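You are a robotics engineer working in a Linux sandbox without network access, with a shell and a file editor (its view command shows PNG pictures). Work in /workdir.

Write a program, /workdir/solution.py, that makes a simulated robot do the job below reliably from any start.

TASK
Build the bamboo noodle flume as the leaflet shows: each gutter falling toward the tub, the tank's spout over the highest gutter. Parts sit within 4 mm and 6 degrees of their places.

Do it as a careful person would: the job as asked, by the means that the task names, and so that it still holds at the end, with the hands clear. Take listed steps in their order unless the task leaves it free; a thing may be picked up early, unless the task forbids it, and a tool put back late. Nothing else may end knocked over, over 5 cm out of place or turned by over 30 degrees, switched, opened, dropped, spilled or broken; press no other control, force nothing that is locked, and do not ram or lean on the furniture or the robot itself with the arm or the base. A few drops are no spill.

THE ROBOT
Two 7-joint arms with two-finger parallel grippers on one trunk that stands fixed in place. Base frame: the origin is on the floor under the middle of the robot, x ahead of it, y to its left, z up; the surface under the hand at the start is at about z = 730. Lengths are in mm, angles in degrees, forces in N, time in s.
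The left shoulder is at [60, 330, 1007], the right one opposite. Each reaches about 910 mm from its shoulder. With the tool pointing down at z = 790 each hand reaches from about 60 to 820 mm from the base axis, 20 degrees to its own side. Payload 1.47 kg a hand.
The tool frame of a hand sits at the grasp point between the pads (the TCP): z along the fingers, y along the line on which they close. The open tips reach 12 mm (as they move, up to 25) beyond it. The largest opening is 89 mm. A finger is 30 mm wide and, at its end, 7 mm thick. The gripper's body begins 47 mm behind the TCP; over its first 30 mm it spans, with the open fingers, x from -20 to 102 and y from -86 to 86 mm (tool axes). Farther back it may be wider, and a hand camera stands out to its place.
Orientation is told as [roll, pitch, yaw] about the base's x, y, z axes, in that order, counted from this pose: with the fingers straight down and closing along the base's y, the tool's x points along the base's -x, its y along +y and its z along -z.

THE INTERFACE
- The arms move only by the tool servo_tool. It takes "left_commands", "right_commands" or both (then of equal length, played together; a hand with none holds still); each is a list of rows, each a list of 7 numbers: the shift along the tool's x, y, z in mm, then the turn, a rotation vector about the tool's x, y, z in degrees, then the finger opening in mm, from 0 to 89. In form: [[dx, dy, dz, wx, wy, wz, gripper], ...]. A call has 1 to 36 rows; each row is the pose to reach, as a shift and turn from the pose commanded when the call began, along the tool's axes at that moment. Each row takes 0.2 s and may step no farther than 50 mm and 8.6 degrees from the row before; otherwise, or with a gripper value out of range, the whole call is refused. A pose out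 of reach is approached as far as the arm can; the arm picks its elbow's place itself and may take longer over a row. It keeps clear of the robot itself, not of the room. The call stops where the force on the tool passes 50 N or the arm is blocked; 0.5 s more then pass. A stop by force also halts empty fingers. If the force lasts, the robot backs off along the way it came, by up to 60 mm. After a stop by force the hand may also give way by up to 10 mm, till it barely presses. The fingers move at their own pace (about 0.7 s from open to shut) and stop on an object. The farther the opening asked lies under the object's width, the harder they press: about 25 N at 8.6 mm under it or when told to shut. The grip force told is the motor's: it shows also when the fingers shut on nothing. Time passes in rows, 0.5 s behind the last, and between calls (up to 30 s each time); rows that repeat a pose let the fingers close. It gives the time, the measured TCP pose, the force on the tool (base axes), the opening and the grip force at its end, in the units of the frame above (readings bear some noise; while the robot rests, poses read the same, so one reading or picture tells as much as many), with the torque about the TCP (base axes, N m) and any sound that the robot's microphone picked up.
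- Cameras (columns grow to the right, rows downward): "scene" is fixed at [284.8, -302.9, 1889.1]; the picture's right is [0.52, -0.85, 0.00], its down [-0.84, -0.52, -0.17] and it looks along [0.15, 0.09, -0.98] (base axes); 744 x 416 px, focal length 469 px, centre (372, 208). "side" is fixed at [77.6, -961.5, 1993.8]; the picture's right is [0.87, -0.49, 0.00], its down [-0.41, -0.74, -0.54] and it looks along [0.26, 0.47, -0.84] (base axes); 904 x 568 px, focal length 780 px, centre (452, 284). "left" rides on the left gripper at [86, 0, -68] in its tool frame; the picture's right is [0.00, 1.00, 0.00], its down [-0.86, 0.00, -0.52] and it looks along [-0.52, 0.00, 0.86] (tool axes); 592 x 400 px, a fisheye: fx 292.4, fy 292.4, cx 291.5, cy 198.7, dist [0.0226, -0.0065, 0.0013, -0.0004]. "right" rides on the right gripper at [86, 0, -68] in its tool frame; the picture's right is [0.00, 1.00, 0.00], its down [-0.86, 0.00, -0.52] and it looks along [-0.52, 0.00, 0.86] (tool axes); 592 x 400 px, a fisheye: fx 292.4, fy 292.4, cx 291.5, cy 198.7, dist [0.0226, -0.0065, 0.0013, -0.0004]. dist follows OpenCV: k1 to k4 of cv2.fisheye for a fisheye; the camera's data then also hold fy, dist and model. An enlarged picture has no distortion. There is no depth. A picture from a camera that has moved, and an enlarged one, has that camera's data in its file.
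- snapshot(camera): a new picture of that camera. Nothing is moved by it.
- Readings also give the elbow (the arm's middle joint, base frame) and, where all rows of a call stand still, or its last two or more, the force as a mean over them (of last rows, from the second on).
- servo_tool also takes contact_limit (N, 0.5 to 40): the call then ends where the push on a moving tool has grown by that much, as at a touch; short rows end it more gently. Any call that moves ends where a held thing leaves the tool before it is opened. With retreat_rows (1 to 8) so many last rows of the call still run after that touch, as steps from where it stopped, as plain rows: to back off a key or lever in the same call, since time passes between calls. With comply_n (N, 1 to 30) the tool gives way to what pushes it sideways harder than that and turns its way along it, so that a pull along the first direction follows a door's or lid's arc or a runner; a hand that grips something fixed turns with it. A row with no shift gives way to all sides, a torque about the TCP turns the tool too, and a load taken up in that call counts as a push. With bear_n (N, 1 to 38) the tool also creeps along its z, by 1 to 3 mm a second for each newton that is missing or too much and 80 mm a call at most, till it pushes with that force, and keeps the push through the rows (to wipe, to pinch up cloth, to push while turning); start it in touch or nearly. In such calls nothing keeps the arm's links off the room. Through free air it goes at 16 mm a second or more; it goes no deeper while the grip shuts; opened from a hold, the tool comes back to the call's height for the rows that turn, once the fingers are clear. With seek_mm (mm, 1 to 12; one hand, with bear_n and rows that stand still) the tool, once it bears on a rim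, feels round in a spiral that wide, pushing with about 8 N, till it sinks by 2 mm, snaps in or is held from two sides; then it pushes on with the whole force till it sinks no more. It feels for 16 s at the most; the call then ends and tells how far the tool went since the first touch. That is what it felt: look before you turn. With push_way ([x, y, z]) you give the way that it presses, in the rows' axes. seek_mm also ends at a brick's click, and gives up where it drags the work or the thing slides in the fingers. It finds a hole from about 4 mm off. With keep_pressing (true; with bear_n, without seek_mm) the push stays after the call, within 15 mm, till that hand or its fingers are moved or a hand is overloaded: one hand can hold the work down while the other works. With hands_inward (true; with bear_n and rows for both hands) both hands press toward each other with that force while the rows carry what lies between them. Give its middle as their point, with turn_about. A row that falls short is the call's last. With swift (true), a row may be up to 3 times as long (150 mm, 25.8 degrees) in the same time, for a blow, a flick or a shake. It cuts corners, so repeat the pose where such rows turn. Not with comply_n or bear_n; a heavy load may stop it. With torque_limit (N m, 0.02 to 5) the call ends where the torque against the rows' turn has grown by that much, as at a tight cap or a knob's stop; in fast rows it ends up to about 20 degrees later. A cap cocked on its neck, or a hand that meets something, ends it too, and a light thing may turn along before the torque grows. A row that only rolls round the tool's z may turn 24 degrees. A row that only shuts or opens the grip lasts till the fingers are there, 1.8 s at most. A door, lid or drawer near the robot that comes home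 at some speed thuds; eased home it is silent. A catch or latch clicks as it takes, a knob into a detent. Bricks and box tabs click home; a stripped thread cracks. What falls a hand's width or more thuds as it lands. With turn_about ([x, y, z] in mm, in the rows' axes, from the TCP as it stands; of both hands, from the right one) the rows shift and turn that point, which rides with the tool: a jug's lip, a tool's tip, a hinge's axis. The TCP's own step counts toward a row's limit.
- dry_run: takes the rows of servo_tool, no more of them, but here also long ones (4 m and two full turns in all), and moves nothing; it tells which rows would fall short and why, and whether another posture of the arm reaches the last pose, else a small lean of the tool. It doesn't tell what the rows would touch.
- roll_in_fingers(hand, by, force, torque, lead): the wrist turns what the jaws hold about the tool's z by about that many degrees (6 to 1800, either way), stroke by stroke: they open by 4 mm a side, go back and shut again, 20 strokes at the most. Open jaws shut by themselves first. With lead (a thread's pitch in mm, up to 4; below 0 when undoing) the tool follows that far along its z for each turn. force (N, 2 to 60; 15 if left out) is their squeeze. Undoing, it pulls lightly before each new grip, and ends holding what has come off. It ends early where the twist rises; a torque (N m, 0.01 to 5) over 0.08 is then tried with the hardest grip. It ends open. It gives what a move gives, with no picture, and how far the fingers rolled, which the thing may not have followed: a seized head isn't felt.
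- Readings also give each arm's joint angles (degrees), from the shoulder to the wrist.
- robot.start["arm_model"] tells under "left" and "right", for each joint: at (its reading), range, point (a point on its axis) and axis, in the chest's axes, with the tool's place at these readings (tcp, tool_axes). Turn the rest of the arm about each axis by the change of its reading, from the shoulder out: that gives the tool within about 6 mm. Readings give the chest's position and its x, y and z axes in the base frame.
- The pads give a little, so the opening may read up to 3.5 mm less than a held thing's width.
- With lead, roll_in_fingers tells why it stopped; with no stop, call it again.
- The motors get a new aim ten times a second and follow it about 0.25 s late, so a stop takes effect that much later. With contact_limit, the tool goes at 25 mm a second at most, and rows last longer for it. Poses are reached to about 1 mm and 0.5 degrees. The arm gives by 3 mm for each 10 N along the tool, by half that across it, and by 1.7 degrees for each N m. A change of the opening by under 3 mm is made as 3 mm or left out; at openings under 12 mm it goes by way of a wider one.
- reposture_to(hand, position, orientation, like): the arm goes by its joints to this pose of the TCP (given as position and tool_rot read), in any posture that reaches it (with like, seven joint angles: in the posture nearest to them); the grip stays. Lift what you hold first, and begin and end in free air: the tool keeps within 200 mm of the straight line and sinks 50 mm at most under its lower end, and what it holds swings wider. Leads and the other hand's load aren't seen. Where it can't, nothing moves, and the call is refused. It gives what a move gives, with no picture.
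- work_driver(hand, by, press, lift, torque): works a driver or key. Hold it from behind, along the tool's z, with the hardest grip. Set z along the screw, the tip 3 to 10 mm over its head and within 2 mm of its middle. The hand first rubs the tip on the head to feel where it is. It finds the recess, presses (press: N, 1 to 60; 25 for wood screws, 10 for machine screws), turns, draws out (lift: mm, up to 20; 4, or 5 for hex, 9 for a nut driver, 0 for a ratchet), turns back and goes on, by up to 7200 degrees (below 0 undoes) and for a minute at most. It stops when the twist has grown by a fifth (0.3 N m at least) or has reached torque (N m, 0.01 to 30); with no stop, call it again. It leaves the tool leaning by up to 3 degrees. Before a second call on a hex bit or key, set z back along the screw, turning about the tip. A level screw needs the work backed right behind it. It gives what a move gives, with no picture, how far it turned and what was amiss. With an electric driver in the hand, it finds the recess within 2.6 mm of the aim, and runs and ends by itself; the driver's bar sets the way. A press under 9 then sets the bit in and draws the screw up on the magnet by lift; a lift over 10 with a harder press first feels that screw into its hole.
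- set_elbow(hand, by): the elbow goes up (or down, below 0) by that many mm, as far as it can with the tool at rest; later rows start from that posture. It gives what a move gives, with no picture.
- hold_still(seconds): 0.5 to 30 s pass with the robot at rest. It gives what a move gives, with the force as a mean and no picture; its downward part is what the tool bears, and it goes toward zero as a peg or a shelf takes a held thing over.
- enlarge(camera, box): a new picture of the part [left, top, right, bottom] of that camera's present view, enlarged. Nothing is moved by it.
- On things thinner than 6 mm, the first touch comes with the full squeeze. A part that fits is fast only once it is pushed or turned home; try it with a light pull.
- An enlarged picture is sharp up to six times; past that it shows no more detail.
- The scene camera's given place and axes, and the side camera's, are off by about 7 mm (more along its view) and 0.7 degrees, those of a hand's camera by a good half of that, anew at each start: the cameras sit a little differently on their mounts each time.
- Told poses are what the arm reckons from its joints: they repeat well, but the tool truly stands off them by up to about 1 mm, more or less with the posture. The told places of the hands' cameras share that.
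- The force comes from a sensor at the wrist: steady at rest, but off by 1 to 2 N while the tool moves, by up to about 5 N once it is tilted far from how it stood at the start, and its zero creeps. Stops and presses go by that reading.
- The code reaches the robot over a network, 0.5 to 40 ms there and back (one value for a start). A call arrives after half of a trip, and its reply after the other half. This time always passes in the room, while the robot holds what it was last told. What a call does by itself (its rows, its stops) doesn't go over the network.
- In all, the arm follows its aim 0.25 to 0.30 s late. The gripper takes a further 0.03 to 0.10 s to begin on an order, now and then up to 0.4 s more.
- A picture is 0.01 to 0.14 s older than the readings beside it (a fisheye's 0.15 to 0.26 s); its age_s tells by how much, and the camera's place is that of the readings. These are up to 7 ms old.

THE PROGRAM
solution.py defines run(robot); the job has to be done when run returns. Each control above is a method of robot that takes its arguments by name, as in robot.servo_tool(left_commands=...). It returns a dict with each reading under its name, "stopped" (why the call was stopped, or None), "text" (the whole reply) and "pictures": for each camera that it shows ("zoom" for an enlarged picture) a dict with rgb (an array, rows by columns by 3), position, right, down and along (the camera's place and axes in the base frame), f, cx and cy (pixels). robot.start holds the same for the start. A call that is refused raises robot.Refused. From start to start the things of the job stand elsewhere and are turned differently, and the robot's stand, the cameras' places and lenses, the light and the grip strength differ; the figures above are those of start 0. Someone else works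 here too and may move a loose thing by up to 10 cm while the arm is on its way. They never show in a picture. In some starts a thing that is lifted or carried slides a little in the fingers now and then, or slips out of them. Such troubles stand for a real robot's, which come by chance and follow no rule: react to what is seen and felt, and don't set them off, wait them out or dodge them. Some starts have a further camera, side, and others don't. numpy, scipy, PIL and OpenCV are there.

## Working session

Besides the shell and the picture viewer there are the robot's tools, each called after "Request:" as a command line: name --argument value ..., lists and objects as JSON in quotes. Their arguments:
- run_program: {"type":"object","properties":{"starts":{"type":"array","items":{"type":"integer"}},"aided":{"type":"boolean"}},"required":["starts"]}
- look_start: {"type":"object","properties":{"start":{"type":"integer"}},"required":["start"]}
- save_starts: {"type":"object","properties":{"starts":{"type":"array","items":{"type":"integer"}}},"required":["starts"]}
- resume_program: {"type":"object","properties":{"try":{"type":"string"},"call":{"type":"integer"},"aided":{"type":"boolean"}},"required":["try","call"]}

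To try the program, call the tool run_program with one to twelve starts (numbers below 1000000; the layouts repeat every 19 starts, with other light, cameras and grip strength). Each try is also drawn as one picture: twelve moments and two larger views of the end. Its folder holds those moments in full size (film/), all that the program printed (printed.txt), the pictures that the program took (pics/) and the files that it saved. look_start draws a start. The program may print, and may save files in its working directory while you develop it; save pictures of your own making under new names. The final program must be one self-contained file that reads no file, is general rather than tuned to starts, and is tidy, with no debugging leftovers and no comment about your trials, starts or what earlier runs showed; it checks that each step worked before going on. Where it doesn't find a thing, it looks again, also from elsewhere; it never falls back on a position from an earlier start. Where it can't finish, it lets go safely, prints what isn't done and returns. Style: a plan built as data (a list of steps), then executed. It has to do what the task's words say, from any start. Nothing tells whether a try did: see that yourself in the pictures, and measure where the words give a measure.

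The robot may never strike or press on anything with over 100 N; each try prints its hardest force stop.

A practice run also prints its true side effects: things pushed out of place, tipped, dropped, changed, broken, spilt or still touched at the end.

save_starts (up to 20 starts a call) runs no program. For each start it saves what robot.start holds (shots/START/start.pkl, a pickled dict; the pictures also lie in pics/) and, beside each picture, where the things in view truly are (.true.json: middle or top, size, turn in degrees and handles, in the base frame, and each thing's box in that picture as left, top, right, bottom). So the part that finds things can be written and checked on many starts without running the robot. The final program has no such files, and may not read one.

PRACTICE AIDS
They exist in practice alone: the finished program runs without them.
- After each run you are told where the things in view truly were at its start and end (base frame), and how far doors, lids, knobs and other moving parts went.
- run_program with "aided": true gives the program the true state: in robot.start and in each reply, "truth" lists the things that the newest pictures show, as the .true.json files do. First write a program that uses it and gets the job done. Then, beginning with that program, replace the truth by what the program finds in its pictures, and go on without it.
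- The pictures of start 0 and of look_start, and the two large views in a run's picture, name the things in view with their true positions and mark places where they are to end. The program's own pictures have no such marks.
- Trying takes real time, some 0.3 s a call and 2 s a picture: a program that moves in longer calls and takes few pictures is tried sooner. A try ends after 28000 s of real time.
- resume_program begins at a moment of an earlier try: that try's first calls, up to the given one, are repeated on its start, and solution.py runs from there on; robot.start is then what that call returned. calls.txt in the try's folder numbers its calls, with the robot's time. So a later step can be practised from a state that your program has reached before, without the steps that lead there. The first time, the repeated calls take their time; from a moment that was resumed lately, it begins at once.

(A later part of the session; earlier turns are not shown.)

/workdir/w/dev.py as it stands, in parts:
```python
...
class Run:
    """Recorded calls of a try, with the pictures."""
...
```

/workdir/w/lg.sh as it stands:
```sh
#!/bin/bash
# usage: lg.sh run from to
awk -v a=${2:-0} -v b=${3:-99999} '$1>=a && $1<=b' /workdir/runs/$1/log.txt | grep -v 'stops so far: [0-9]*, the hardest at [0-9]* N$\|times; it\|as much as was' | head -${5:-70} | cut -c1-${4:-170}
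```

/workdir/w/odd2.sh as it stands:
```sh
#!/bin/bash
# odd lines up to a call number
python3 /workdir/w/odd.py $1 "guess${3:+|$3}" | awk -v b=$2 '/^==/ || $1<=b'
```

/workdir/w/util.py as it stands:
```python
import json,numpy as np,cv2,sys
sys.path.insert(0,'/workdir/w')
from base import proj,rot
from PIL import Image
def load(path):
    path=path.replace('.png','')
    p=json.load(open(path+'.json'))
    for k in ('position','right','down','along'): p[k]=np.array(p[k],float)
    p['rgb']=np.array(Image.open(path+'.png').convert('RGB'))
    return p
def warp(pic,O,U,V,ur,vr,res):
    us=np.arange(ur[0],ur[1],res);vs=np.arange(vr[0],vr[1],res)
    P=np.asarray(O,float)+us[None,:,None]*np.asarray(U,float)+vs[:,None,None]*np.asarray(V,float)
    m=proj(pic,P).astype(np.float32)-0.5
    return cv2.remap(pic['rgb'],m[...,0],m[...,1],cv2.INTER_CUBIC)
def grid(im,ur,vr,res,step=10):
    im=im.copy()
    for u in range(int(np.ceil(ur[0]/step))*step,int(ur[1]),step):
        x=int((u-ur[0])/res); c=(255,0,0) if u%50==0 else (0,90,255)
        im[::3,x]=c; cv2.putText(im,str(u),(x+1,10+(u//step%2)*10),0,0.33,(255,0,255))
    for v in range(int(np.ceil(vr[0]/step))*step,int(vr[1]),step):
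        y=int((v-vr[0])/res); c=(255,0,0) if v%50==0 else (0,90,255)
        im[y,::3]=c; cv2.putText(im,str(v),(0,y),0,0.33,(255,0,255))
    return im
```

```bash
cd /workdir; cat src/3_world.py; cat w/dev.py; cat w/v.py
```

```text
# ---------------------------------------------------------------------------------------------
# What is where
# ---------------------------------------------------------------------------------------------

POSTS = ("tank post", "long post", "medium post", "short post")
FITTINGS = ("board", "rack", "leaflet", "carton")
STOCK = Counter({**dict.fromkeys(SHAPES, 1), "cup": 2, "gutter": 3, **dict.fromkeys(POSTS[1:], 2)})


class World:
    def __init__(self):
        self.things = []
        self.footholds = []                         # spots where parts were seen to stand

    @property
    def board(self):
        return next((t for t in self.things if t.kind == "board"), None)

    def relief(self, *without):
        return Relief([t for t in self.things if t not in without])

    def loose(self, kind=None):
        return [t for t in self.things
                if t.seat is None and t.kind not in FITTINGS and kind in (None, t.kind)]

    def missing(self):
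        return STOCK - Counter(t.kind for t in self.things)

    def set_board(self, pose):
        self.board.pose = pose
        for thing in self.things:
            if thing.seat is not None:
                thing.pose = pose * thing.seat

    def strays(self):
        """The loose parts that lie on the board, the highest first."""
        board = Relief([self.board])
        return sorted((t for t in self.loose() if board.under(t.hull).max() > TABLE), key=lambda t: -t.top)

    def is_taken(self, thing):
        """Whether known things fill the room that this one would need."""
        cells, heights = thing.cells()
        tops = self.relief().top[cells]
        if thing.tilt > 15:
            return np.mean(np.abs(tops - heights) < 8) > 0.4
        return np.mean(tops > thing.pose.p[2] + BOARD_TOP - HOLE_FLOOR + 3) > 0.3

    def is_covered(self, thing):
        cells, heights = thing.cells()
        return np.mean(self.relief(thing, self.board).top[cells] > heights) > 0.5

    def could_rest(self, thing):
        """Whether it touches the table or known things so that they would bear it."""
        hull, middle = thing.hull, thing.middle
        contacts = np.float32(hull[hull[:, 2] < self.relief(thing).under(hull, 4) + 7, :2])
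        return (len(contacts) > 0 and middle[2] > TABLE + 8
                and cv2.pointPolygonTest(cv2.convexHull(contacts), tuple(middle[:2]), True) > -15)

    def supports(self, kind, pose):
        """The heights that a thing of that kind may stand at, at the place of this pose."""
        fittings = Relief([t for t in self.things if t.kind in FITTINGS])
        if kind in FITTINGS or fittings.under(pose.p, 8) <= TABLE:
            return [TABLE]
        return [TABLE, TABLE + BOARD_TOP, TABLE + (HOLE_FLOOR if kind in POSTS else RECESS_FLOOR)]

    def examine(self, kind, pose, fallen, views, relief):
        """Fits a thing of that kind near a rough pose; returns the fit's quality and the thing.

        Posts differ only in length, so an upright one may turn out to be of another kind.
        """
        shape = SHAPES[kind]
        if not len(shape.edges):
            return 0.6, Thing(kind, pose)
        views = sorted(views, key=lambda v: np.linalg.norm((v.camera.p - pose.p)[:2]))[:7]
        for kinds in ([kind], POSTS if kind in POSTS and not fallen else [kind]):
            if fallen:
                starts, ways = [pose], tumbling(shape, pose.R, 8)
            else:
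                starts, ways = [pose.at_height(z) for z in self.supports(kind, pose)], sliding(shape)
            starts = [other for start in starts for other in shape.lookalikes(start)]
            quality, thing = max((best_fit(k, starts, views, relief, ways, 10) for k in kinds),
                                 key=lambda result: result[0])
            if quality < (0.2 if fallen else 0.3):
                break
            pose = thing.pose
        return quality, thing

    def guesses(self, kind, field, fallen_too):
        """Rough (score, pose, whether fallen) for the missing things of a kind, by their colours."""
        shape, spare = SHAPES[kind], 5 if kind in POSTS else 0 if kind in FITTINGS else 2
        found = [(*result, False) for result in field.search_upright(shape, self.missing()[kind] + spare)]
        if fallen_too and kind not in FITTINGS:
            alike = [t.hull for t in self.things
                     if t.kind not in FITTINGS and set(t.shape.colours) & set(shape.colours)]
            rest = Field([view.without(*alike) for view in field.views], field.lo, field.hi)
            built = max([t.top - TABLE for t in self.things if t.seat], default=0)
            levels = [0, BOARD_TOP, *np.arange(45, built, 30)]
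            found += [(*result, True) for result in rest.search_fallen(shape, levels, 16)]
            if shape.colours == self.board.shape.colours:
                spots = self.board.pose.out(lattice([-290, -65, 0], [290, 65, 0], 16))
                inside = ((field.lo < spots[:, :2]) & (spots[:, :2] < field.hi)).all(1)
                found += [(0.6, Pose(spot), False) for spot in spots[inside]]
        return [guess for guess in found if guess[0] > 0.4]

    def candidates(self, kinds, field, fallen_too):
        """Things that may be the missing ones of these kinds, the likeliest first."""
        relief, found = self.relief(), []
        for kind in filter(self.missing().get, kinds):
            for score, pose, fallen in self.guesses(kind, field, fallen_too):
                quality, thing = self.examine(kind, pose, fallen, field.views, relief)
                if fallen_too and score * quality > 0.38: note("  guess", score, quality, fallen, thing, self.could_rest(thing))  # DEV
                if score * quality > (0.2 if kind in FITTINGS else 0.38):
                    if not fallen or self.could_rest(thing):
                        found.append((quality + 0.3 * score - 0.1 * fallen, thing))
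        return [thing for _, thing in sorted(found, key=lambda candidate: -candidate[0])]

    def discover(self, views, lo=WORK_LO, hi=WORK_HI, kinds=tuple(SHAPES), fallen_too=False):
        """Adds the missing things that the views show in a patch of the table, and yields each."""
        field = Field(views, np.maximum(lo, WORK_LO), np.minimum(hi, WORK_HI))
        for group in [(k,) for k in kinds if k not in POSTS] + [[k for k in kinds if k in POSTS]]:
            for thing in self.candidates(group, field, fallen_too):
                if self.missing()[thing.kind] and (thing.kind in FITTINGS or not self.is_taken(thing)):
                    self.things.append(thing)
                    note("found", thing)  # DEV
                    yield thing

    def take_stock(self, views, kinds=tuple(SHAPES)):
        """Adds the things that stand on the table, and notes where the parts among them stand."""
        self.footholds += [t.pose.p[:2] for t in self.discover(views, kinds=kinds) if t.kind not in FITTINGS]

    def forget_absent(self, view):
        """Drops the loose parts that a view doesn't show at their places; returns them."""
        absent = []
        for thing in self.loose():
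            if np.linalg.norm(thing.middle - view.camera.p) < 480:
                share = presence(thing, view, self.relief(thing))
                if share is not None and share < 0.4:
                    note("absent", thing, share)  # DEV
                    absent.append(thing)
        self.things = [t for t in self.things if t not in absent]
        return absent

    def resting_places(self, thing, R=np.eye(3)):
        """Free poses for a thing in an attitude, between the spots where parts have stood."""
        hull, relief = cv2.convexHull(np.float32(self.footholds)), self.relief(thing)
        spots = [p for p in lattice(WORK_LO, WORK_HI, 20) if cv2.pointPolygonTest(hull, tuple(p), True) > 5]
        angles = range(0, 360, 45 if R[2, 2] < 0.9 else 90 if thing.shape.period else 360)
        rest, used = thing.shape.at_rest(R), []
        for spot in sorted(spots, key=lambda p: np.linalg.norm(p - [450, 0])):
            if all(np.linalg.norm(spot - other) > 55 for other in used):
                for angle in angles:
                    pose = Pose([*spot, TABLE], spin(angle)) * rest
                    if relief.under(pose.out(thing.shape.cloud[::11]), 20).max() <= TABLE:
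                        used.append(spot)
                        yield pose
import sys,glob,json,time,re
sys.path.insert(0,'/workdir/w')
import numpy as np, cv2
from PIL import Image
from util import load
np.set_printoptions(precision=2,suppress=True,linewidth=200)
for f in sorted(glob.glob('/workdir/src/[1-9]_*.py')): exec(compile(open(f).read(),f,'exec'))
CAMT=Pose([86,0,-68],np.array([[0,1,0],[-0.8563,0,-0.5165],[-0.5165,0,0.8563]]).T)
def mkview(f,mount,gap=89):
    p=load(f); cam=Pose(p['position'],np.transpose([p[k] for k in ('right','down','along')]))
    v=View(p,cam*CAMT.inverse(),gap,mount); v.file=f; return v
def runviews(run):
    fs=[f for f in sorted(glob.glob(f'{run}/pics/*.png')) if '/000' not in f and 'zoom' not in f]
    M=[np.zeros(6),np.zeros(6)]
    return [mkview(f,M[int('left' in f)]) for f in fs],M
PAL=np.array([[200,200,200],[220,120,40],[255,255,0],[0,200,0],[110,110,0],[20,20,20],[255,0,0],[255,0,255],[0,255,255],[0,0,255]])
def classimg(v):
    im=(v.colours@PAL+(1-v.colours.sum(1,keepdims=True))*255).reshape(400,592,3); im[~v.free]*=0.5; return im.astype(np.uint8)
def overlay(v,things,s=2,relief=None):
    im=cv2.resize(v.picture['rgb'],None,fx=s,fy=s,interpolation=cv2.INTER_CUBIC)
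    for t in things:
        tr=Trace(v,t,Relief([o for o in things if o is not t]) if relief is None else relief,3)
        P=tr.points if len(t.shape.edges) else t.pose.out(np.vstack([m[2] for m in t.shape.marks]))
        for u in (v.project(P)+.5)*s-.5:
            cv2.circle(im,(int(u[0]*16),int(u[1]*16)),10,(255,0,255),-1,cv2.LINE_AA,4)
    return im
def crop(v,things,t,s=4,size=400,relief=None):
    im=overlay(v,things,s,relief); u=((v.project(t.middle)+.5)*s).astype(int)
    im=np.pad(im,((size,size),(size,size),(0,0))); u=np.clip(u,0,[592*s,400*s])+size
    return im[u[1]-size//2:u[1]+size//2,u[0]-size//2:u[0]+size//2]
def sheet(ims,cols,out='/workdir/w/m1.png'):
    ims=list(ims)+[np.zeros_like(ims[0])]*(-len(ims)%cols)
    Image.fromarray(np.vstack([np.hstack(ims[i:i+cols]) for i in range(0,len(ims),cols)])).save(out)
_t=open('/workdir/w/devtail.py').read(); exec(_t[_t.index('def _fmt'):_t.index('def note')])
QUIET=[False]; _N=[0]
def note(*a):
    if not QUIET[0]: print(f"{_N[0]:4d}",*map(_fmt,a))
fmt=_fmt; NCALL=_N

import pickle,os
class Run:
    """Recorded calls of a try, with the pictures."""
    def __init__(s,name):
        s.dir=f'/workdir/runs/{name}'; s.R=[]; f=open(s.dir+'/rec.pkl','rb')
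        while True:
            try: s.R.append(pickle.load(f))
            except Exception: break
        fs=sorted([x for x in glob.glob(s.dir+'/pics/*.png') if not os.path.basename(x).startswith('000')],key=lambda x:int(os.path.basename(x).split('_')[0]))
        sn=[i for i,r in enumerate(s.R) if r[0] in('snapshot','enlarge')]
        if len(fs)!=len(sn): print('pics',len(fs),'snaps',len(sn))
        s.files=dict(zip(sn,fs)) if len(fs)<=len(sn) else dict(zip(sn,fs[-len(sn):]))
        s.log=open(s.dir+'/log.txt').read().split('\n')
        m=[l for l in s.log if ' mounts ' in l]
        s.mounts={'left':np.zeros(6),'right':np.zeros(6)}
        if m:
            a=re.findall(r'\[([^\]]*)\]',m[min(1,len(m)-1)]); s.mounts={'left':np.array(a[0].split(),float),'right':np.array(a[1].split(),float)}
    def reading(s,n,side):
        while f'{side}_position' not in s.R[n][2]: n-=1
        r=s.R[n][2]
        return Pose(r[f'{side}_position'],Rotation.from_euler('xyz',r[f'{side}_tool_rot'],degrees=True).as_matrix()@TOLD_ZERO),r[f'{side}_finger_gap']
    def rgb(s,n): return np.array(Image.open(s.files[n]).convert('RGB'))
    def picture(s,n):
        p=dict(next(iter(s.R[n][2]['pictures'].values()))); p['rgb']=s.rgb(n); return p
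    def view(s,n):
        side=s.R[n][1]['camera']; tool,gap=s.reading(n,side)
        return View(s.picture(n),tool,gap,s.mounts[side])
def label(im,text):
    im=np.ascontiguousarray(im); cv2.putText(im,str(text),(4,16),0,0.55,(255,255,0),1,cv2.LINE_AA); return im
def draw(v,things,s=1,relief=None,col=(255,0,255)):
    im=v.picture['rgb'].copy() if s==1 else cv2.resize(v.picture['rgb'],None,fx=s,fy=s,interpolation=cv2.INTER_CUBIC)
    for t in things:
        tr=Trace(v,t,relief or Relief([]),3)
        for u in (v.project(tr.points)+.5)*s-.5: cv2.circle(im,(int(u[0]*16),int(u[1]*16)),22,col,-1,cv2.LINE_AA,4)
    return im
def held_at(r,n):
    """Nominal held pose from the HELD note before call n."""
    l=[l for l in r.log if ' HELD ' in l and int(l.split()[0])<=n][-1]; a=re.findall(r'\[([^\]]*)\]',l)
    return Pose(np.array(a[0].split(),float),turn(np.array(a[1].split(),float)))

class _R: pass
def world_at(r,n):
    """A job whose world holds the surveyed things, with the steps verified before call n in place."""
    rb=_R(); rb.start=r.R[0][2]; job=Job(rb); w=job.world; first=min(int(l.split()[0]) for l in r.log if ' plan ' in l)
    for l in r.log:
        m=re.search(r'^ *(\d+) found <([a-z ]+) \[([^\]]*)\] y([-\d.]+)',l)
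        if m and int(m[1])<first-3:
            t=Thing(m[2],Pose(np.array(m[3].split(),float),spin(float(m[4])))); w.things.append(t)
            if t.kind not in FITTINGS: w.footholds.append(t.pose.p[:2])
    m=re.search(r'<board \[([^\]]*)\] y([-\d.]+)',[l for l in r.log if ' mounts ' in l][-1]); w.board.pose=Pose(np.array(m[1].split(),float),spin(float(m[2])))
    for s in STEPS:
        if any(f' verify {s.name} ' in l and int(l.split()[0])<n for l in r.log):
            pl=[l for l in r.log if f' plan {s.name} ' in l][0]; p=np.array(re.search(r'\(([-\d,]+) ',pl)[1].split(','),float)
            t=min(w.loose(s.kind),key=lambda t:np.linalg.norm(t.middle-p)); t.seat=Pose(s.seat); t.pose=w.board.pose*t.seat; job.done[s.name]=t
    for h in job.hands: h.mount[:]=r.mounts[h.side]
    return job
from dev import *
# usage: v.py run cols scale call call ...  (next picture at or after each call)
r=Run(sys.argv[1]); cols=int(sys.argv[2]); s=float(sys.argv[3]); ims=[]
for a in sys.argv[4:]:
    n=min(k for k in r.files if k>=int(a)); im=r.rgb(n); W,H=int(592*s),int(400*s)
    k=min(W/im.shape[1],H/im.shape[0]); im=cv2.resize(im,None,fx=k,fy=k,interpolation=cv2.INTER_AREA if k<1 else cv2.INTER_CUBIC)[:H,:W]
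    ims.append(label(np.pad(im,((0,H-im.shape[0]),(0,W-im.shape[1]),(0,0))),n))
sheet(ims,cols)
```

```bash
cd /workdir; cat runs/016_start52/printed.txt | head -90 | cut -c1-160
```

```text
tub: the tub slipped out of the fingers
post 7: the tank post slipped out of the fingers
post 7: the fingers didn't close on the tank post
post 7: the left arm can't reach its goal
Parking: the left arm can't reach its goal
post 7: no tank post was seen where a hand could take it
post 7: no tank post was seen where a hand could take it
post 7: no tank post was seen where a hand could take it
post 6: the long post slipped out of the fingers
post 5: the fingers didn't close on the long post
post 5: the fingers didn't close on the long post
post 5: the robot refused servo_tool: row 1 steps farther than a row can; nothing moved
Parking: the right arm can't reach its goal
post 6: the long post isn't in its place
post 5: the fingers didn't close on the long post
post 6: the long post isn't in its place
post 5: the fingers didn't close on the long post
post 6: the long post isn't in its place
post 6: the long post has slid to the fingertips
post 5: the fingers didn't close on the long post
post 5: the right arm can't reach its goal
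post 5: the fingers didn't close on the long post
post 6: the long post isn't in its place
post 5: no long post was seen where a hand could take it
first cup: the fingers didn't close on the tank post
first cup: the fingers didn't close on the tank post
first cup: the fingers didn't close on the tank post
first cup: the fingers didn't close on the tank post
first cup: the tank post wasn't where it had been
first cup: the long post wasn't where it had been
first cup: the fingers didn't close on the long post
first cup: the long post wasn't where it had been
middle gutter: the gutter isn't in its place
middle gutter: the fingers didn't close on the long post
middle gutter: the long post wasn't where it had been
middle gutter: the fingers didn't close on the long post
middle gutter: the long post slipped out of the fingers
Not done: post 7, post 5, highest gutter, tank, lid
```

```bash
cd /workdir; w/odd2.sh 016_start52 420 | cut -c1-190 | head -70
```

```text
== 016_start52
  89   robot: stopped in row 4 (right hand): the held thing left the tool; the commanded pose is now the measured one
  89 SLIP <tub [764.6 -461.4 802.0] y23.2 t1> (718,-486,843 h-61 l1 r16)
 111 scrutiny <tub [815.9 -491.8 730.2] y-0.0 t1> 0.99
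 111 TROUBLE tub the tub slipped out of the fingers
 202   robot: stopped in row 9 (left hand): the held thing left the tool; the commanded pose is now the measured one
 202 SLIP <tank post [613.3 182.9 801.2] y17.9 t0> (613,184,942 h-18 l-0 r-0)
 213 found <tank post [615.7 163.1 777.1] y113.9 t103>
 220 scrutiny <tank post [615.3 162.9 776.1] y113.4 t103> 0.99
 220 TROUBLE post 7 the tank post slipped out of the fingers
 220 plan post 7 left 59.57 False (693,186,784 h12 l-16 r-35) (700,-101,781 h-101 l-19 r46) tank post
 233 TROUBLE post 7 the fingers didn't close on the tank post
 236 plan post 7 left 58.42 False (695,174,790 h6 l-13 r-12) (700,-101,781 h-101 l-19 r46) tank post
 242 confirm <tank post [616.3 157.2 773.6] y112.3 t102> 0.35 [0.9 -5.3 -3.2]
 243   robot: left hand out of reach, approached as far as the arm can: row 3 (row 3: the arm is stretched; short by 22.0 mm and 0.0 degrees)
 243 TROUBLE post 7 the left arm can't reach its goal
 244   robot: left hand out of reach, approached as far as the arm can: row 1 (row 1: the arm is stretched; short by 17.0 mm and 0.0 degrees)
 244 UNFOLD left [5.0 65.0 11.0 24.0 4.0 102.0 15.0]
 261   robot: left hand out of reach, approached as far as the arm can: row 1
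 261 elbow left 109.21 62.17 [-158.0 62.0 135.0 126.0 -47.0 97.0 44.0] [-172.0 51.0 137.0 127.0 -37.0 86.0 35.0] [0.3 -0.3 0.1]
 261 UNFOLD left [-172.0 51.0 137.0 127.0 -37.0 86.0 35.0]
 283 UNFOLD right [89.0 35.0 -157.0 129.0 16.0 74.0 -14.0]
 318 found <tank post [1055.5 -739.9 748.8] y178.4 t89>
 329 scrutiny <tank post [1052.0 -595.9 747.2] y-179.9 t90> 0.45
 329 scrutiny <tank post [1051.2 -601.7 747.8] y179.6 t91> 0.50
 329 found <tank post [985.3 -975.8 723.7] y-149.1 t11>
 341 scrutiny <tank post [984.8 -971.4 721.5] y-149.2 t12> 0.22
 341 scrutiny <tank post [985.8 -967.8 715.8] y-149.3 t13> 0.26
 341 TROUBLE post 7 no tank post was seen where a hand could take it
```

View /workdir/runs/016_start52/film.png

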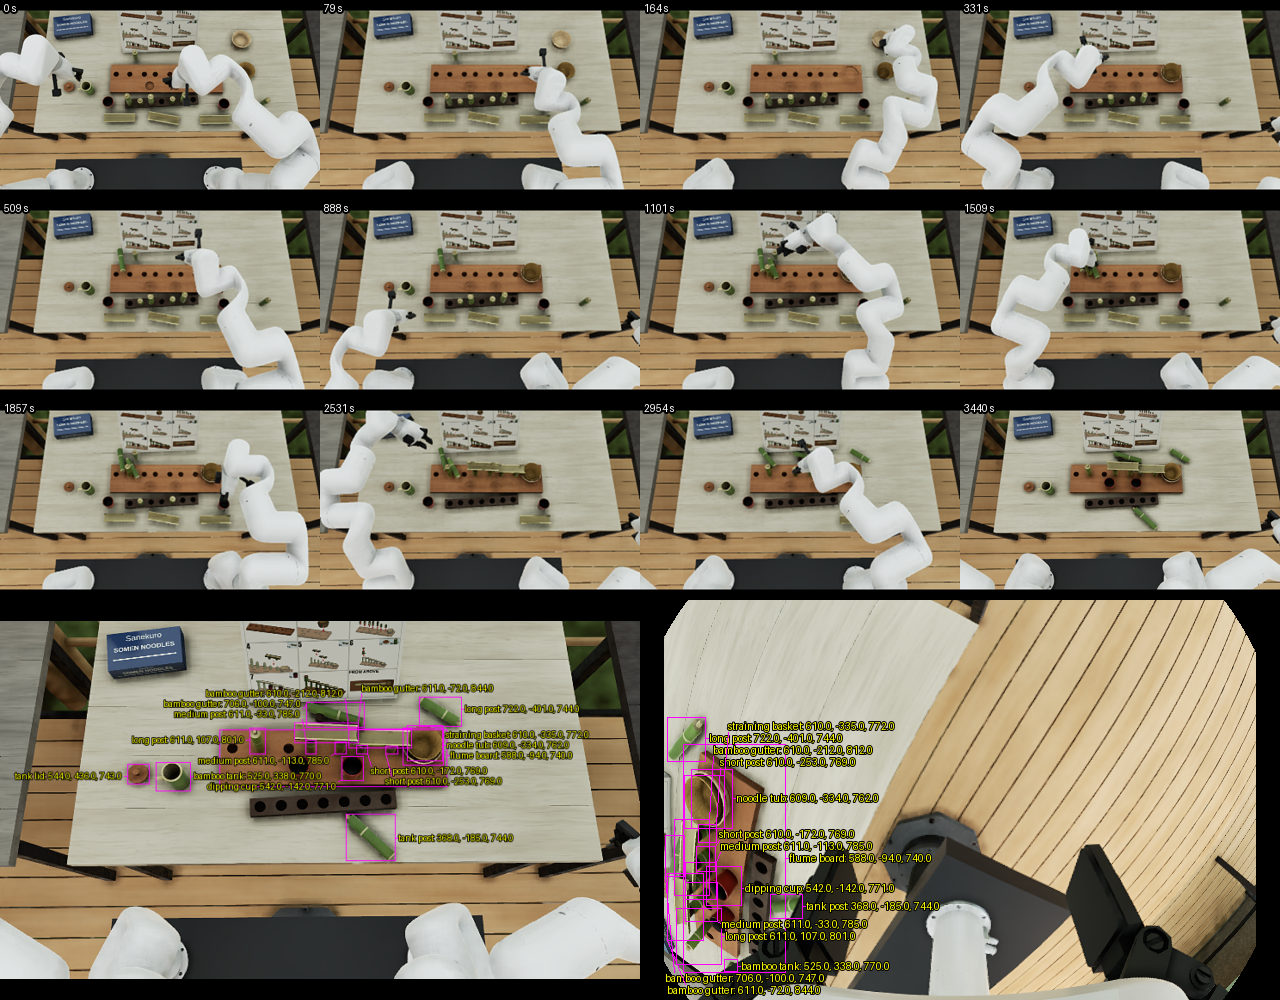

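```bash
cd /workdir; w/lg.sh 016_start52 185 262 200 60; cd w; python3 - <<'E'
from dev import *
r=Run('016_start52')
for n in (203,207,214,220,226,230,233,240,242):
    k=n
    while 'truth' not in r.R[k][2] or not r.R[k][2]['truth']: k+=1
    for t in r.R[k][2]['truth']:
        if t['name']=='tank post': print(k,r.R[k][0],{a:b for a,b in t.items() if a in('centre','size','yaw','tilt')})
E
python3 v.py 016_start52 3 0.75 198 203 215 218 224 226 237 240 242
```

```text
 189 confirm <tank post [446.5 100.5 737.3] y0.0 t0> 1.00 [-0.6 -0.9 0.3]
 189 plan post 7 left 0.06 True (447,100,878 h-36 l-0 r0) (613,182,878 h-18 l-0 r0) tank post
 194 confirm <tank post [446.4 100.7 736.9] y0.0 t0> 0.96 [-0.2 0.2 -0.4]
 197 gap 27.60 [-0.4 0.3 0.7]
 200 load tank post 1.00 foot [0.3 -0.1 0.5] rot [0.7 -0.1 0.0] 27.60
 202   robot: stopped in row 9 (left hand): the held thing left the tool; the commanded pose is now the measured one
 202 SLIP <tank post [613.3 182.9 801.2] y17.9 t0> (613,184,942 h-18 l-0 r-0)
 213   guess 0.81 0.91 False <long post [452.4 -11.0 737.0] y0.0 t0> True
 213   guess 0.88 0.71 True <tank post [763.4 170.3 742.7] y-109.3 t77> True
 213   guess 0.87 0.94 True <tank post [615.7 163.1 777.1] y113.9 t103> True
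 213   guess 0.86 0.94 True <tank post [615.7 163.1 777.1] y115.0 t103> True
 213   guess 0.75 0.72 True <tank post [763.4 170.3 742.7] y-108.2 t77> True
 213   guess 0.70 0.67 True <tank post [762.4 170.2 745.2] y-106.8 t78> True
 213   guess 0.68 0.56 True <tank post [758.1 169.9 744.8] y-108.4 t77> True
 213 found <tank post [615.7 163.1 777.1] y113.9 t103>
 220 scrutiny <tank post [615.3 162.9 776.1] y113.4 t103> 0.99
 220 scrutiny <tank post [615.3 162.9 776.1] y113.4 t103> 0.99
 220 TROUBLE post 7 the tank post slipped out of the fingers
 220 plan post 7 left 59.57 False (693,186,784 h12 l-16 r-35) (700,-101,781 h-101 l-19 r46) tank post
 227 confirm <tank post [615.4 162.5 776.8] y113.6 t103> 0.99 [0.1 -0.4 0.8]
 231 gap 0.00 [-0.4 0.1 -0.0]
 233 TROUBLE post 7 the fingers didn't close on the tank post
 236 plan post 7 left 58.42 False (695,174,790 h6 l-13 r-12) (700,-101,781 h-101 l-19 r46) tank post
 242 confirm <tank post [616.3 157.2 773.6] y112.3 t102> 0.35 [0.9 -5.3 -3.2]
 243   robot: left hand out of reach, approached as far as the arm can: row 3 (row 3: the arm is stretched; short by 22.0 mm and 0.0 degrees)
 243 TROUBLE post 7 the left arm can't reach its goal
 244   robot: left hand out of reach, approached as far as the arm can: row 1 (row 1: the arm is stretched; short by 17.0 mm and 0.0 degrees)
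 244 UNFOLD left [5.0 65.0 11.0 24.0 4.0 102.0 15.0]
 261   robot: left hand out of reach, approached as far as the arm can: row 1
 261 elbow left 109.21 62.17 [-158.0 62.0 135.0 126.0 -47.0 97.0 44.0] [-172.0 51.0 137.0 127.0 -37.0 86.0 35.0] [0.3 -0.3 0.1]
 261 UNFOLD left [-172.0 51.0 137.0 127.0 -37.0 86.0 35.0]
203 servo_tool {'centre': [694.0, 168.0, 759.0], 'size': [28.0, 28.0, 160.0], 'yaw': -79.0, 'tilt': 103}
207 snapshot {'centre': [694.0, 168.0, 759.0], 'size': [28.0, 28.0, 160.0], 'yaw': -79.0, 'tilt': 103}
214 servo_tool {'centre': [694.0, 168.0, 759.0], 'size': [28.0, 28.0, 160.0], 'yaw': -79.0, 'tilt': 103}
220 enlarge {'centre': [694.0, 168.0, 759.0], 'size': [28.0, 28.0, 160.0], 'yaw': -79.0, 'tilt': 103}
226 snapshot {'centre': [694.0, 168.0, 759.0], 'size': [28.0, 28.0, 160.0], 'yaw': -79.0, 'tilt': 103}
230 servo_tool {'centre': [694.0, 168.0, 759.0], 'size': [28.0, 28.0, 160.0], 'yaw': -79.0, 'tilt': 103}
233 servo_tool {'centre': [696.0, 155.0, 758.0], 'size': [28.0, 28.0, 160.0], 'yaw': -72.0, 'tilt': 102}
240 hold_still {'centre': [696.0, 155.0, 758.0], 'size': [28.0, 28.0, 160.0], 'yaw': -72.0, 'tilt': 102}
242 enlarge {'centre': [696.0, 155.0, 758.0], 'size': [28.0, 28.0, 160.0], 'yaw': -72.0, 'tilt': 102}
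```

View /workdir/w/m1.png

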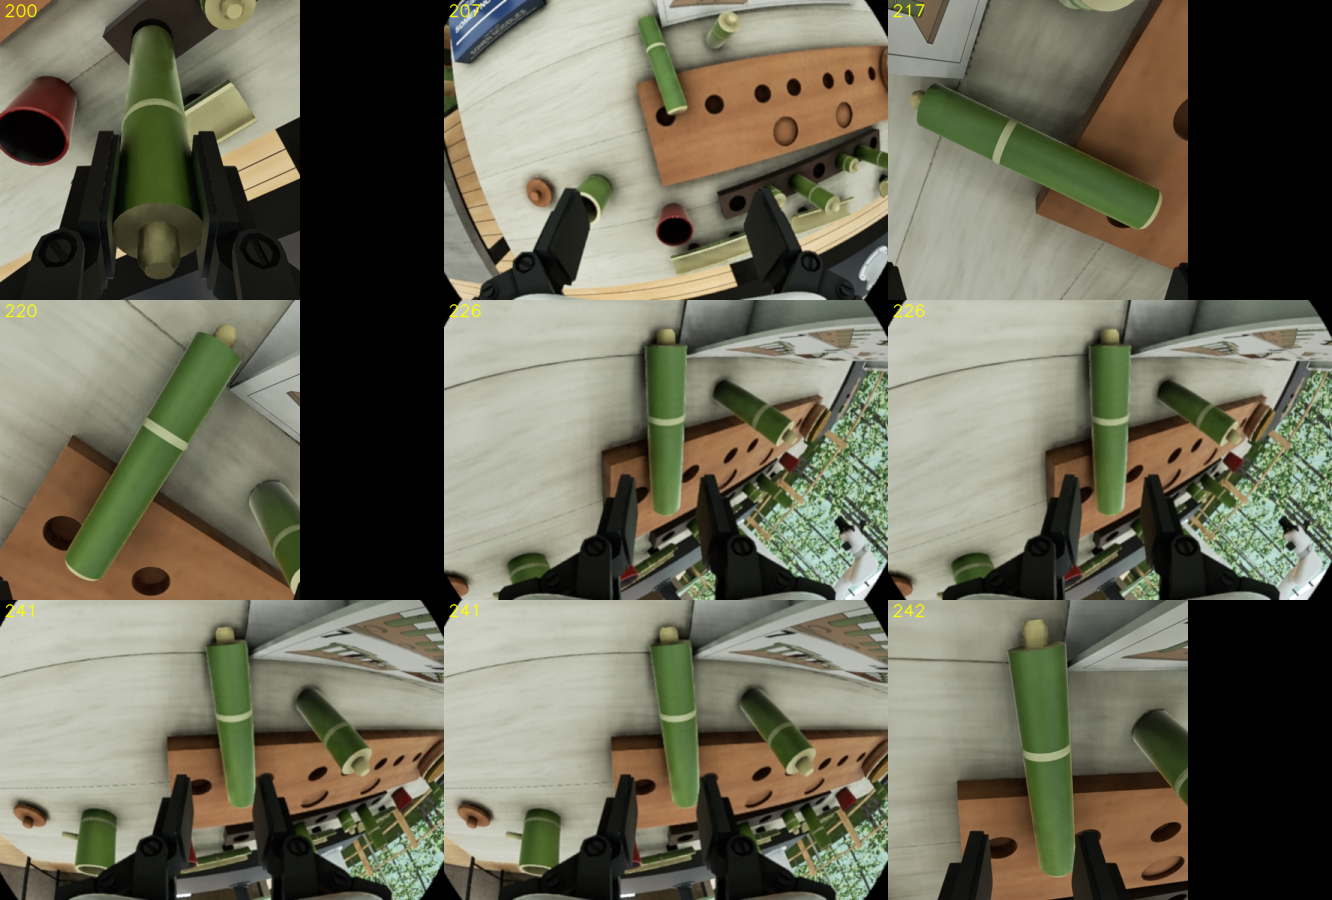

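```bash
cd /workdir; w/lg.sh 016_start52 262 470 150 200 | grep -v "guess.*False <long\|guess 0.[4-6]" | head -75; grep -n "^243\|^244\|^245\|^246\|^ *24[3-9]\b" runs/016_start52/calls.txt | cut -c1-200 | head
```

```text
 277 elbow right 40.62 13.74 [153.0 36.0 -124.0 131.0 21.0 45.0 18.0] [171.0 26.0 -138.0 132.0 1.0 43.0 33.0] [0.5 0.2 0.0]
 283 UNFOLD right [89.0 35.0 -157.0 129.0 16.0 74.0 -14.0]
 290 elbow left 161.34 4.28 [-19.0 -74.0 53.0 139.0 44.0 70.0 14.0] [44.0 -35.0 15.0 141.0 -20.0 57.0 66.0] [0.1 -0.3 0.2]
 318   guess 0.86 0.61 True <tank post [978.0 497.3 859.6] y-167.9 t128> False
 318   guess 0.81 0.54 True <tank post [1041.1 599.3 767.8] y-80.9 t53> False
 318   guess 0.80 0.57 True <tank post [961.6 478.9 883.9] y-169.2 t126> False
 318   guess 0.80 0.64 True <tank post [1028.8 -737.6 787.5] y-166.4 t103> False
 318   guess 0.80 0.63 True <tank post [1055.5 -739.9 748.8] y178.4 t89> True
 318   guess 0.79 0.50 True <tank post [1014.0 -842.5 800.5] y38.8 t112> False
 318   guess 0.79 0.57 True <tank post [1039.4 -691.1 772.7] y-176.5 t93> False
 318   guess 0.77 0.60 True <tank post [985.3 -975.8 723.7] y-149.1 t11> True
 318 found <tank post [1055.5 -739.9 748.8] y178.4 t89>
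 326 elbow right 91.62 6.79 [-65.0 81.0 83.0 58.0 -42.0 52.0 -53.0] [-47.0 57.0 28.0 58.0 29.0 50.0 -82.0] [-1.0 -3.0 0.8]
 329 scrutiny <tank post [1052.0 -595.9 747.2] y-179.9 t90> 0.45
 329 scrutiny <tank post [1051.2 -601.7 747.8] y179.6 t91> 0.50
 329 found <tank post [985.3 -975.8 723.7] y-149.1 t11>
 332 elbow right 67.59 7.07 [8.0 76.0 -74.0 56.0 29.0 50.0 58.0] [-8.0 58.0 -29.0 57.0 -27.0 49.0 81.0] [-0.4 -0.1 -1.2]
 338 elbow right 63.41 9.15 [-79.0 75.0 72.0 56.0 -26.0 50.0 -59.0] [-64.0 58.0 31.0 56.0 26.0 49.0 -80.0] [-0.5 -0.5 0.5]
 341 scrutiny <tank post [984.8 -971.4 721.5] y-149.2 t12> 0.22
 341 scrutiny <tank post [985.8 -967.8 715.8] y-149.3 t13> 0.26
 341 TROUBLE post 7 no tank post was seen where a hand could take it
 382 elbow left 56.14 4.85 [5.0 -50.0 44.0 142.0 14.0 56.0 38.0] [43.0 -35.0 16.0 142.0 -19.0 57.0 65.0] [0.2 0.5 0.4]
 394 elbow right 62.03 4.75 [8.0 -42.0 -61.0 128.0 -16.0 56.0 -45.0] [-32.0 -20.0 -32.0 128.0 19.0 57.0 -72.0] [-0.3 0.4 0.4]
 410 elbow right 41.96 4.87 [-0.0 -73.0 -25.0 158.0 -19.0 64.0 -10.0] [-27.0 -66.0 -8.0 159.0 9.0 62.0 -34.0] [0.0 0.7 0.7]
 412   guess 0.85 0.48 True <tank post [1039.2 596.9 785.1] y-86.8 t43> False
 412   guess 0.82 0.56 True <tank post [1037.1 -740.7 775.0] y-172.9 t97> False
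 412   guess 0.80 0.72 True <tank post [1036.0 -737.1 776.6] y-164.2 t105> False
 412   guess 0.80 0.58 True <tank post [1036.8 -691.7 775.3] y-174.7 t95> False
 412   guess 0.80 0.58 True <tank post [1035.2 -686.1 777.6] y-177.8 t92> False
 412 TROUBLE post 7 no tank post was seen where a hand could take it
 451 elbow left 58.25 5.56 [4.0 -50.0 44.0 142.0 15.0 56.0 37.0] [42.0 -35.0 16.0 141.0 -18.0 57.0 64.0] [-0.2 0.5 0.7]
 463 elbow right 121.02 6.19 [19.0 -58.0 -64.0 126.0 -34.0 63.0 -31.0] [-31.0 -20.0 -33.0 127.0 19.0 57.0 -72.0] [-0.2 0.1 -0.2]
243:243 397.9 s servo_tool
244:244 398.9 s servo_tool
245:245 401.0 s servo_tool
246:246 403.9 s reposture_to
247:247 407.5 s servo_tool
248:248 408.5 s hold_still
249:249 408.5 s snapshot
```

```bash
cd /workdir; cat src/2_vision.py
```

```text
# ---------------------------------------------------------------------------------------------
# Seeing
# ---------------------------------------------------------------------------------------------

# Colours as logarithms relative to the table top: (brightness, red - green, green - blue),
# then the spread of each.
COLOURS = {
    "table": ((-0.15, 0.00, -0.01), (0.40, 0.03, 0.055)),
    "wood": ((-0.55, 0.35, 0.29), (0.30, 0.06, 0.06)),
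    "pale": ((-0.30, 0.03, 0.26), (0.25, 0.035, 0.07)),
    "green": ((-1.00, -0.20, 0.62), (0.35, 0.09, 0.20)),
    "olive": ((-1.55, 0.06, 0.33), (0.40, 0.05, 0.10)),
    "dark": ((-2.00, 0.10, 0.02), (0.60, 0.13, 0.12)),
    "red": ((-1.30, 0.80, 0.10), (0.50, 0.22, 0.10)),
    "straw": ((-0.85, 0.25, 0.52), (0.30, 0.05, 0.08)),
    "birch": ((-0.25, 0.13, 0.20), (0.25, 0.035, 0.05)),
    "blue": ((-0.70, -0.30, -0.45), (0.50, 0.18, 0.20)),
}


class View:
    """A picture of a hand camera, whole or enlarged. The mount, which all views of that camera
    share, corrects the place that the picture tells."""

    def __init__(self, picture, tool, gap, mount):
        self.picture, self.tool, self.mount = picture, tool, mount
        self.told = Pose(picture["position"],
                         np.transpose([picture[k] for k in ("right", "down", "along")]))
        self.rgb = cv2.GaussianBlur(np.asarray(picture["rgb"], np.float32), (0, 0), 0.8)
        light = cv2.GaussianBlur(self.rgb.mean(2), (0, 0), 6)[..., None] + 40
        self.slopes = [cv2.Sobel(self.rgb, -1, *d, ksize=3) / (8 * light) for d in ((1, 0), (0, 1))]
        rows, columns = np.indices(self.rgb.shape[:2])
        right, down = (columns - picture["cx"]) / picture["f"], (rows - picture["cy"]) / picture["f"]
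        self.free = np.pad(np.ones(np.subtract(rows.shape, 12), bool), 6)
        if "dist" in picture:                       # the gripper's body fills the lowest rows
            self.free &= (down < 0.555) & (np.hypot(right, down) < 1.09)
        else:
            self.free &= down < 0.64
        self.free = self.without(*[tool.out(p) for p in finger_parts(round(gap))]).free

    @property
    def camera(self):
        return self.told * Pose(self.mount[:3], turn(self.mount[3:]))

    def project(self, points):
        q, pic = self.camera.into(points), self.picture
        centre = [pic["cx"] - 0.5, pic["cy"] - 0.5]
        if "dist" not in pic:
            return q[..., :2] / q[..., 2:].clip(5) * pic["f"] + centre
        r = np.hypot(q[..., 0], q[..., 1]) + 1e-9
        a = np.arctan2(r, q[..., 2])
        stretch = a * np.polyval([*pic["dist"][::-1], 1.0], a * a) / r
        return q[..., :2] * stretch[..., None] * [pic["f"], pic["fy"]] + centre

    def without(self, *bodies):
        """The same view with what these clouds of points cover left out."""
        covered = np.zeros(self.free.shape, np.uint8)
        for points in bodies:
            hull = cv2.convexHull(np.rint(self.project(points)).astype(np.int32))
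            cv2.fillConvexPoly(covered, hull, 1)
        view, rim = copy.copy(self), 2 * int(2 + self.picture["f"] / 200) + 1
        view.free = self.free & (cv2.dilate(covered, np.ones((rim, rim), np.uint8)) == 0)
        return view

    def pixels(self, points):
        """The flat pixel index of each point, and whether the picture shows that pixel."""
        height, width = self.free.shape
        u, v = np.moveaxis(np.rint(self.project(points)).astype(int), -1, 0)
        index = v.clip(0, height - 1) * width + u.clip(0, width - 1)
        return index, self.free.ravel()[index]

    @cached_property
    def colours(self):
        """For each pixel, the likelihood of each of the COLOURS."""
        logs = np.log(self.rgb + 10).reshape(-1, 3)
        tints = logs @ np.array([[1 / 3, 1, 0], [1 / 3, -1, 1], [1 / 3, 0, -1]], np.float32)
        index, shown = self.pixels(lattice([250, -900, TABLE], [950, 500, TABLE], 10))
        top = tints[np.unique(index[shown])]
        if len(top) < 100:
            top = tints[self.free.ravel()]
        top = top[top[:, 0] > np.percentile(top[:, 0], 90) - 0.5]
        white = np.array([np.median(top[:, 0]), 0.02, 0.10])
        for width in (0.16, 0.08, 0.05):
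            near = np.linalg.norm(top[:, 1:] - white[1:], axis=1) < width
            white = np.median(top[near], 0) if near.sum() > 20 else white
        tints -= white.astype(np.float32)
        odds = np.stack([np.exp(-0.5 * (((tints - mean) / spread) ** 2).sum(1)) / np.prod(spread)
                         for mean, spread in np.float32(list(COLOURS.values()))], -1)
        return odds / (odds.sum(1, keepdims=True) + 1.0)


class Field:
    """The colours that several views see on level planes over a patch of the table."""

    STEP, LAYER, PAD = 4.0, 8.0, 82

    def __init__(self, views, lo, hi):
        self.views, self.lo, self.hi = views, lo, hi
        axes = [np.arange(a, b, self.STEP) for a, b in zip(lo, hi)]
        self.spots = np.stack(np.meshgrid(*axes, indexing="ij"), -1)
        self.layers, self.planes = {}, {}

    def layer(self, level):
        if level not in self.layers:
            points = np.insert(self.spots, 2, TABLE + level * self.LAYER, -1)
            total = np.zeros((*points.shape[:2], len(COLOURS)), np.float32)
            weights = np.full(points.shape[:2], 1e-9, np.float32)
            for view in self.views:
                distance = np.linalg.norm(points - view.camera.p, axis=-1)
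                near = distance < 700
                index, shown = view.pixels(points[near])
                weight = np.float32(shown * (300 / distance[near].clip(200)) ** 4)
                total[near] += view.colours[index] * weight[:, None]
                weights[near] += weight
            self.layers[level] = total / weights[..., None]
        return self.layers[level]

    def plane(self, colours, z):
        key = colours, round(z / self.LAYER)
        if key not in self.planes:
            channels = [list(COLOURS).index(c) for c in colours]
            self.planes[key] = np.pad(self.layer(key[1])[..., channels].sum(-1), self.PAD)
        return self.planes[key]

    def score(self, marks, stance):
        """For each spot, how well a thing's marks match if it is there in that stance."""
        rows, columns = self.spots.shape[:2]
        total = np.zeros((rows, columns), np.float32)
        for colours, weight, points in marks:
            for x, y, z in stance.out(points).tolist():
                i, j = self.PAD + round(x / self.STEP), self.PAD + round(y / self.STEP)
                total += weight / len(points) * self.plane(colours, z)[i:i + rows, j:j + columns]
        return total

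    def search(self, marks, stances, count):
        """The best few poses for a thing with these marks, as (score, pose), the best first."""
        best = np.full(self.spots.shape[:2], -np.inf, np.float32)
        which = np.zeros(best.shape, int)
        for k, stance in enumerate(stances):
            score = self.score(marks, stance)
            which[score > best] = k
            best = np.maximum(best, score)
        found = []
        for _ in range(count):
            at = np.unravel_index(best.argmax(), best.shape)
            found.append((best[at], stances[which[at]].shifted([*self.spots[at], TABLE])))
            best[np.linalg.norm(self.spots - self.spots[at], axis=-1) < 24] = -np.inf
        return found

    def search_upright(self, shape, count):
        step = np.clip(np.degrees(8 / shape.radius), 2, 10)
        return self.search(shape.marks, [Pose(R=spin(a)) for a in np.arange(0, shape.period or 1, step)], count)

    def search_fallen(self, shape, levels, count):
        """The same for a part in any attitude, with its lowest point at one of the levels."""
        if shape.name == "gutter":
            attitudes = [turn(pitch * EY) @ turn(roll * EX)
                         for pitch in (-18, 0, 18) for roll in range(0, 360, 36)]
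        else:
            attitudes = [turn(tilt * EY) @ spin(angle) for tilt in range(0, 181, 15)
                         for angle in range(30, shape.period or 31, 60)]
        found = []
        for R in attitudes:
            rest = shape.at_rest(R)
            stances = [Pose(level * EZ, spin(a)) * rest for level in levels for a in range(0, 360, 9)]
            found += self.search(shape.marks_when_turned(R), stances, 2)
        return sorted(found, key=lambda result: -result[0])[:count]


class Trace:
    """How strong an edge a view shows at each offset across each point of a thing's outline."""

    def __init__(self, view, thing, relief, reach):
        eye, pose = view.camera.p, thing.pose
        points, tangents = thing.shape.outline(pose.into(eye))
        points, tangents = pose.out(points), tangents @ pose.R.T
        keep = view.pixels(points)[1] & (np.linalg.norm(points - eye, axis=1) < 560)
        keep &= np.linalg.norm(np.cross(unit(points - eye), tangents), axis=1) > 0.2
        keep[keep] = ~relief.hides(points[keep], eye)
        self.points, tangents = points[keep], tangents[keep]
        self.across = unit(np.cross(self.points - eye, tangents))
        self.offsets = np.linspace(-reach, reach, 49)
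        self.response, self.sigma = np.zeros((0, 49)), np.zeros(0)
        if keep.any():
            at = view.project(self.points)
            normal = unit(view.project(self.points + tangents) - at)[:, ::-1] * [1, -1]
            scale = ((view.project(self.points + self.across) - at) * normal).sum(1)
            where = np.float32(at[:, None] + (normal * scale[:, None])[:, None] * self.offsets[:, None])
            change = sum(cv2.remap(slope, where, None, cv2.INTER_CUBIC) * normal[:, k, None, None]
                         for k, slope in enumerate(view.slopes))
            grey = change.mean(-1, keepdims=True)
            self.response = np.linalg.norm(grey + 2.5 * (change - grey), axis=-1)
            self.sigma = np.hypot(0.15, 0.3 / scale)

    def rates(self, about):
        """How far each point moves across the outline for a shift (mm) and a turn (degrees)."""
        return np.hstack([self.across, np.radians(np.cross(self.points - about, self.across))])

    def edges(self, expected, width):
        """The offset of the edge near the expected one at each point, and the weight it merits."""
        r, step = self.response, self.offsets[1] - self.offsets[0]
        width = np.maximum(width, 3 * self.sigma)[:, None]
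        peak = (r[:, 1:-1] >= r[:, :-2]) & (r[:, 1:-1] > r[:, 2:])
        miss = (self.offsets[1:-1] - np.reshape(expected, (-1, 1))) / width
        merit = peak * r[:, 1:-1] * np.exp(-0.5 * miss ** 2)
        k, rows = merit.argmax(1) + 1, np.arange(len(r))
        before, at, after = r[rows, k - 1], r[rows, k], r[rows, k + 1]
        fraction = np.clip(0.5 * (before - after) / (before - 2 * at + after - 1e-9), -0.5, 0.5)
        return self.offsets[k] + step * fraction, np.clip(merit.max(1) / 0.04 - 0.3, 0, 1)


def best_motion(traces, rates):
    """Tries motions with each component in -1..1; returns that which lays most points on edges."""
    response = np.vstack([t.response for t in traces])
    response = response / (response + 0.05)
    offsets, rng = traces[0].offsets, np.random.default_rng(0)
    rows, leaders = np.arange(len(response)), np.zeros((1, rates.shape[1]))
    for spread, blur in ((1, 2.5), (0.35, 1.5), (0.12, 0.7), (0.04, 0.5)):
        smooth = gaussian_filter1d(response, blur, axis=1)
        smooth[:, [0, -1]] = 0
        trials = leaders[rng.integers(len(leaders), size=900)]
        trials = np.vstack([leaders, trials + rng.uniform(-spread, spread, trials.shape)])
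        k = np.rint((trials @ rates.T - offsets[0]) / (offsets[1] - offsets[0])).astype(int)
        merit = smooth[rows, k.clip(0, len(offsets) - 1)].sum(1) - 1.5 * (trials ** 2).sum(1)
        leaders = trials[np.argsort(-merit)[:10]]
    return leaders[0]


def robust_solve(rates, offsets, weights, sigma, start, stiffness):
    """Least squares that gives little weight to far-off offsets and is drawn lightly to zero."""
    x = start
    for _ in range(6):
        w = weights / sigma ** 2 / (1 + ((rates @ x - offsets) / (2 * sigma)) ** 2)
        x = np.linalg.solve(rates.T * w @ rates + np.diag(stiffness + 0 * x), rates.T @ (w * offsets))
    return x


def motions(shifts=(), turns=()):
    """The ways that a fit may move a thing: shifts (mm) and turns (degrees) at their largest."""
    return np.array([[*v, 0, 0, 0] for v in shifts] + [[0, 0, 0, *v] for v in turns], float)


def sliding(shape, reach=7.0):
    """The motions of a thing that stands on the table."""
    swing = min(10.0, np.degrees(reach / shape.radius))
    return motions([reach * EX, reach * EY], [swing * EZ] if shape.period else [])


def tumbling(shape, R, reach=7.0):
    """The motions of a thing in the attitude R that rests on who knows what."""
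    arms = shape.cloud - shape.height / 2 * EZ
    turns = [R[:, k] * min(20.0, np.degrees(reach / np.linalg.norm(np.delete(arms, k, 1), axis=1).max()))
             for k in range(3 if shape.period else 2)]
    return motions(reach * np.diag([1, 1, 1.5]), turns)


def fit(thing, views, relief, ways, reach, about, least):
    """Moves the thing so that its outline lies on the pictures' edges.

    Returns the share of the outline that then has an edge (0 if fewer than the least number of its
    points are in sight), and the evidence: by how much the outline with an edge outweighs that without.
    """
    about = thing.middle if about is None else about
    for stage, width in enumerate((1.2, 0.7, 0.5)):
        traces = [Trace(view, thing, relief, 3.5 if stage else reach) for view in views]
        traces = [t for t in traces if len(t.points)]
        if sum(len(t.points) for t in traces) < least:
            return 0.0, -np.inf
        parts = [t.rates(about) @ ways.T for t in traces]
        rates, sigma = np.vstack(parts), np.concatenate([t.sigma for t in traces])
        x = np.zeros(len(ways)) if stage else best_motion(traces, rates)
        offsets, weights = np.hstack([t.edges(part @ x, width) for t, part in zip(traces, parts)])
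        x = robust_solve(rates, offsets, weights, sigma, x, 4.0)
        thing.pose = thing.pose.turned(turn(x @ ways[:, 3:]), about).shifted(x @ ways[:, :3])
    on_edge = weights * (np.abs(rates @ x - offsets) < 0.3 + 2.5 * sigma)
    return float(np.average(on_edge, weights=1 / sigma)), float(((on_edge - 0.4) / sigma).sum())


def best_fit(kind, starts, views, relief, ways, reach=6.0, about=None, least=14):
    """Fits a thing from each of several poses, of which the first is the likeliest; returns the
    quality and the thing for the fit with the most evidence."""
    things = [Thing(kind, start) for start in starts]
    qualities, evidence = np.transpose([fit(t, views, relief, ways, reach, about, least) for t in things])
    evidence[0] *= 1.05
    return qualities[evidence.argmax()], things[evidence.argmax()]


def calibrate(mount, views, pose, relief):
    """Corrects a camera's mount by its views of the board; returns the board's pose as it sees it.

    In the first rounds each view is matched to the board on its own, within a wide reach.
    """
    board, ways = Thing("board", pose), motions([EX, EY], [EZ])
    stiffness = np.array([0.01, 0.01, 0.01, 1, 1, 1, 30, 30, 30])
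    for reach, width in ((14, 1.5), (8, 1.5), (0, 1.2), (0, 0.7), (0, 0.5)):
        blocks, found, sigmas = [], [], []
        for view in views:
            trace = Trace(view, board, relief, 4.0 + 1.2 * reach)
            if len(trace.points) < 80:
                continue
            expected = 0.0
            if reach:
                free = trace.rates(trace.points.mean(0)) @ motions(reach * np.eye(3), [reach / 8 * EZ]).T
                expected = free @ best_motion([trace], free)
            by_mount = -trace.rates(view.camera.p) @ np.kron(np.eye(2), view.camera.R)
            blocks.append(np.hstack([trace.rates(board.middle) @ ways.T, by_mount]))
            found.append(trace.edges(expected, width))
            sigmas.append(trace.sigma * (3 if reach else 1))
        if not blocks:
            break
        rates, (offsets, weights) = np.vstack(blocks), np.hstack(found)
        x = np.linalg.solve(rates.T * weights @ rates + np.diag(stiffness), rates.T @ (weights * offsets))
        x = robust_solve(rates, offsets, weights, np.concatenate(sigmas), x, stiffness)
        board.pose = board.pose.turned(spin(x[2]), board.middle).shifted([x[0], x[1], 0])
        mount += x[3:]
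    return board.pose


def presence(thing, view, relief):
    """The share of the thing's own colours that shows at its place; None if that is out of sight."""
    shares = []
    for colours, weight, points in thing.marks:
        if weight > 0 and "table" not in colours:
            points = thing.pose.out(points)
            index, shown = view.pixels(points)
            shown &= np.linalg.norm(points - view.camera.p, axis=1) < 480
            shown &= unit(view.camera.p - points)[:, 2] > 0.6
            shown &= ~relief.hides(points, view.camera.p)
            if shown.mean() < 0.7:
                return None
            channels = [list(COLOURS).index(c) for c in colours]
            shares.append(view.colours[index[shown]][:, channels].sum(1).mean())
    return max(shares)
```

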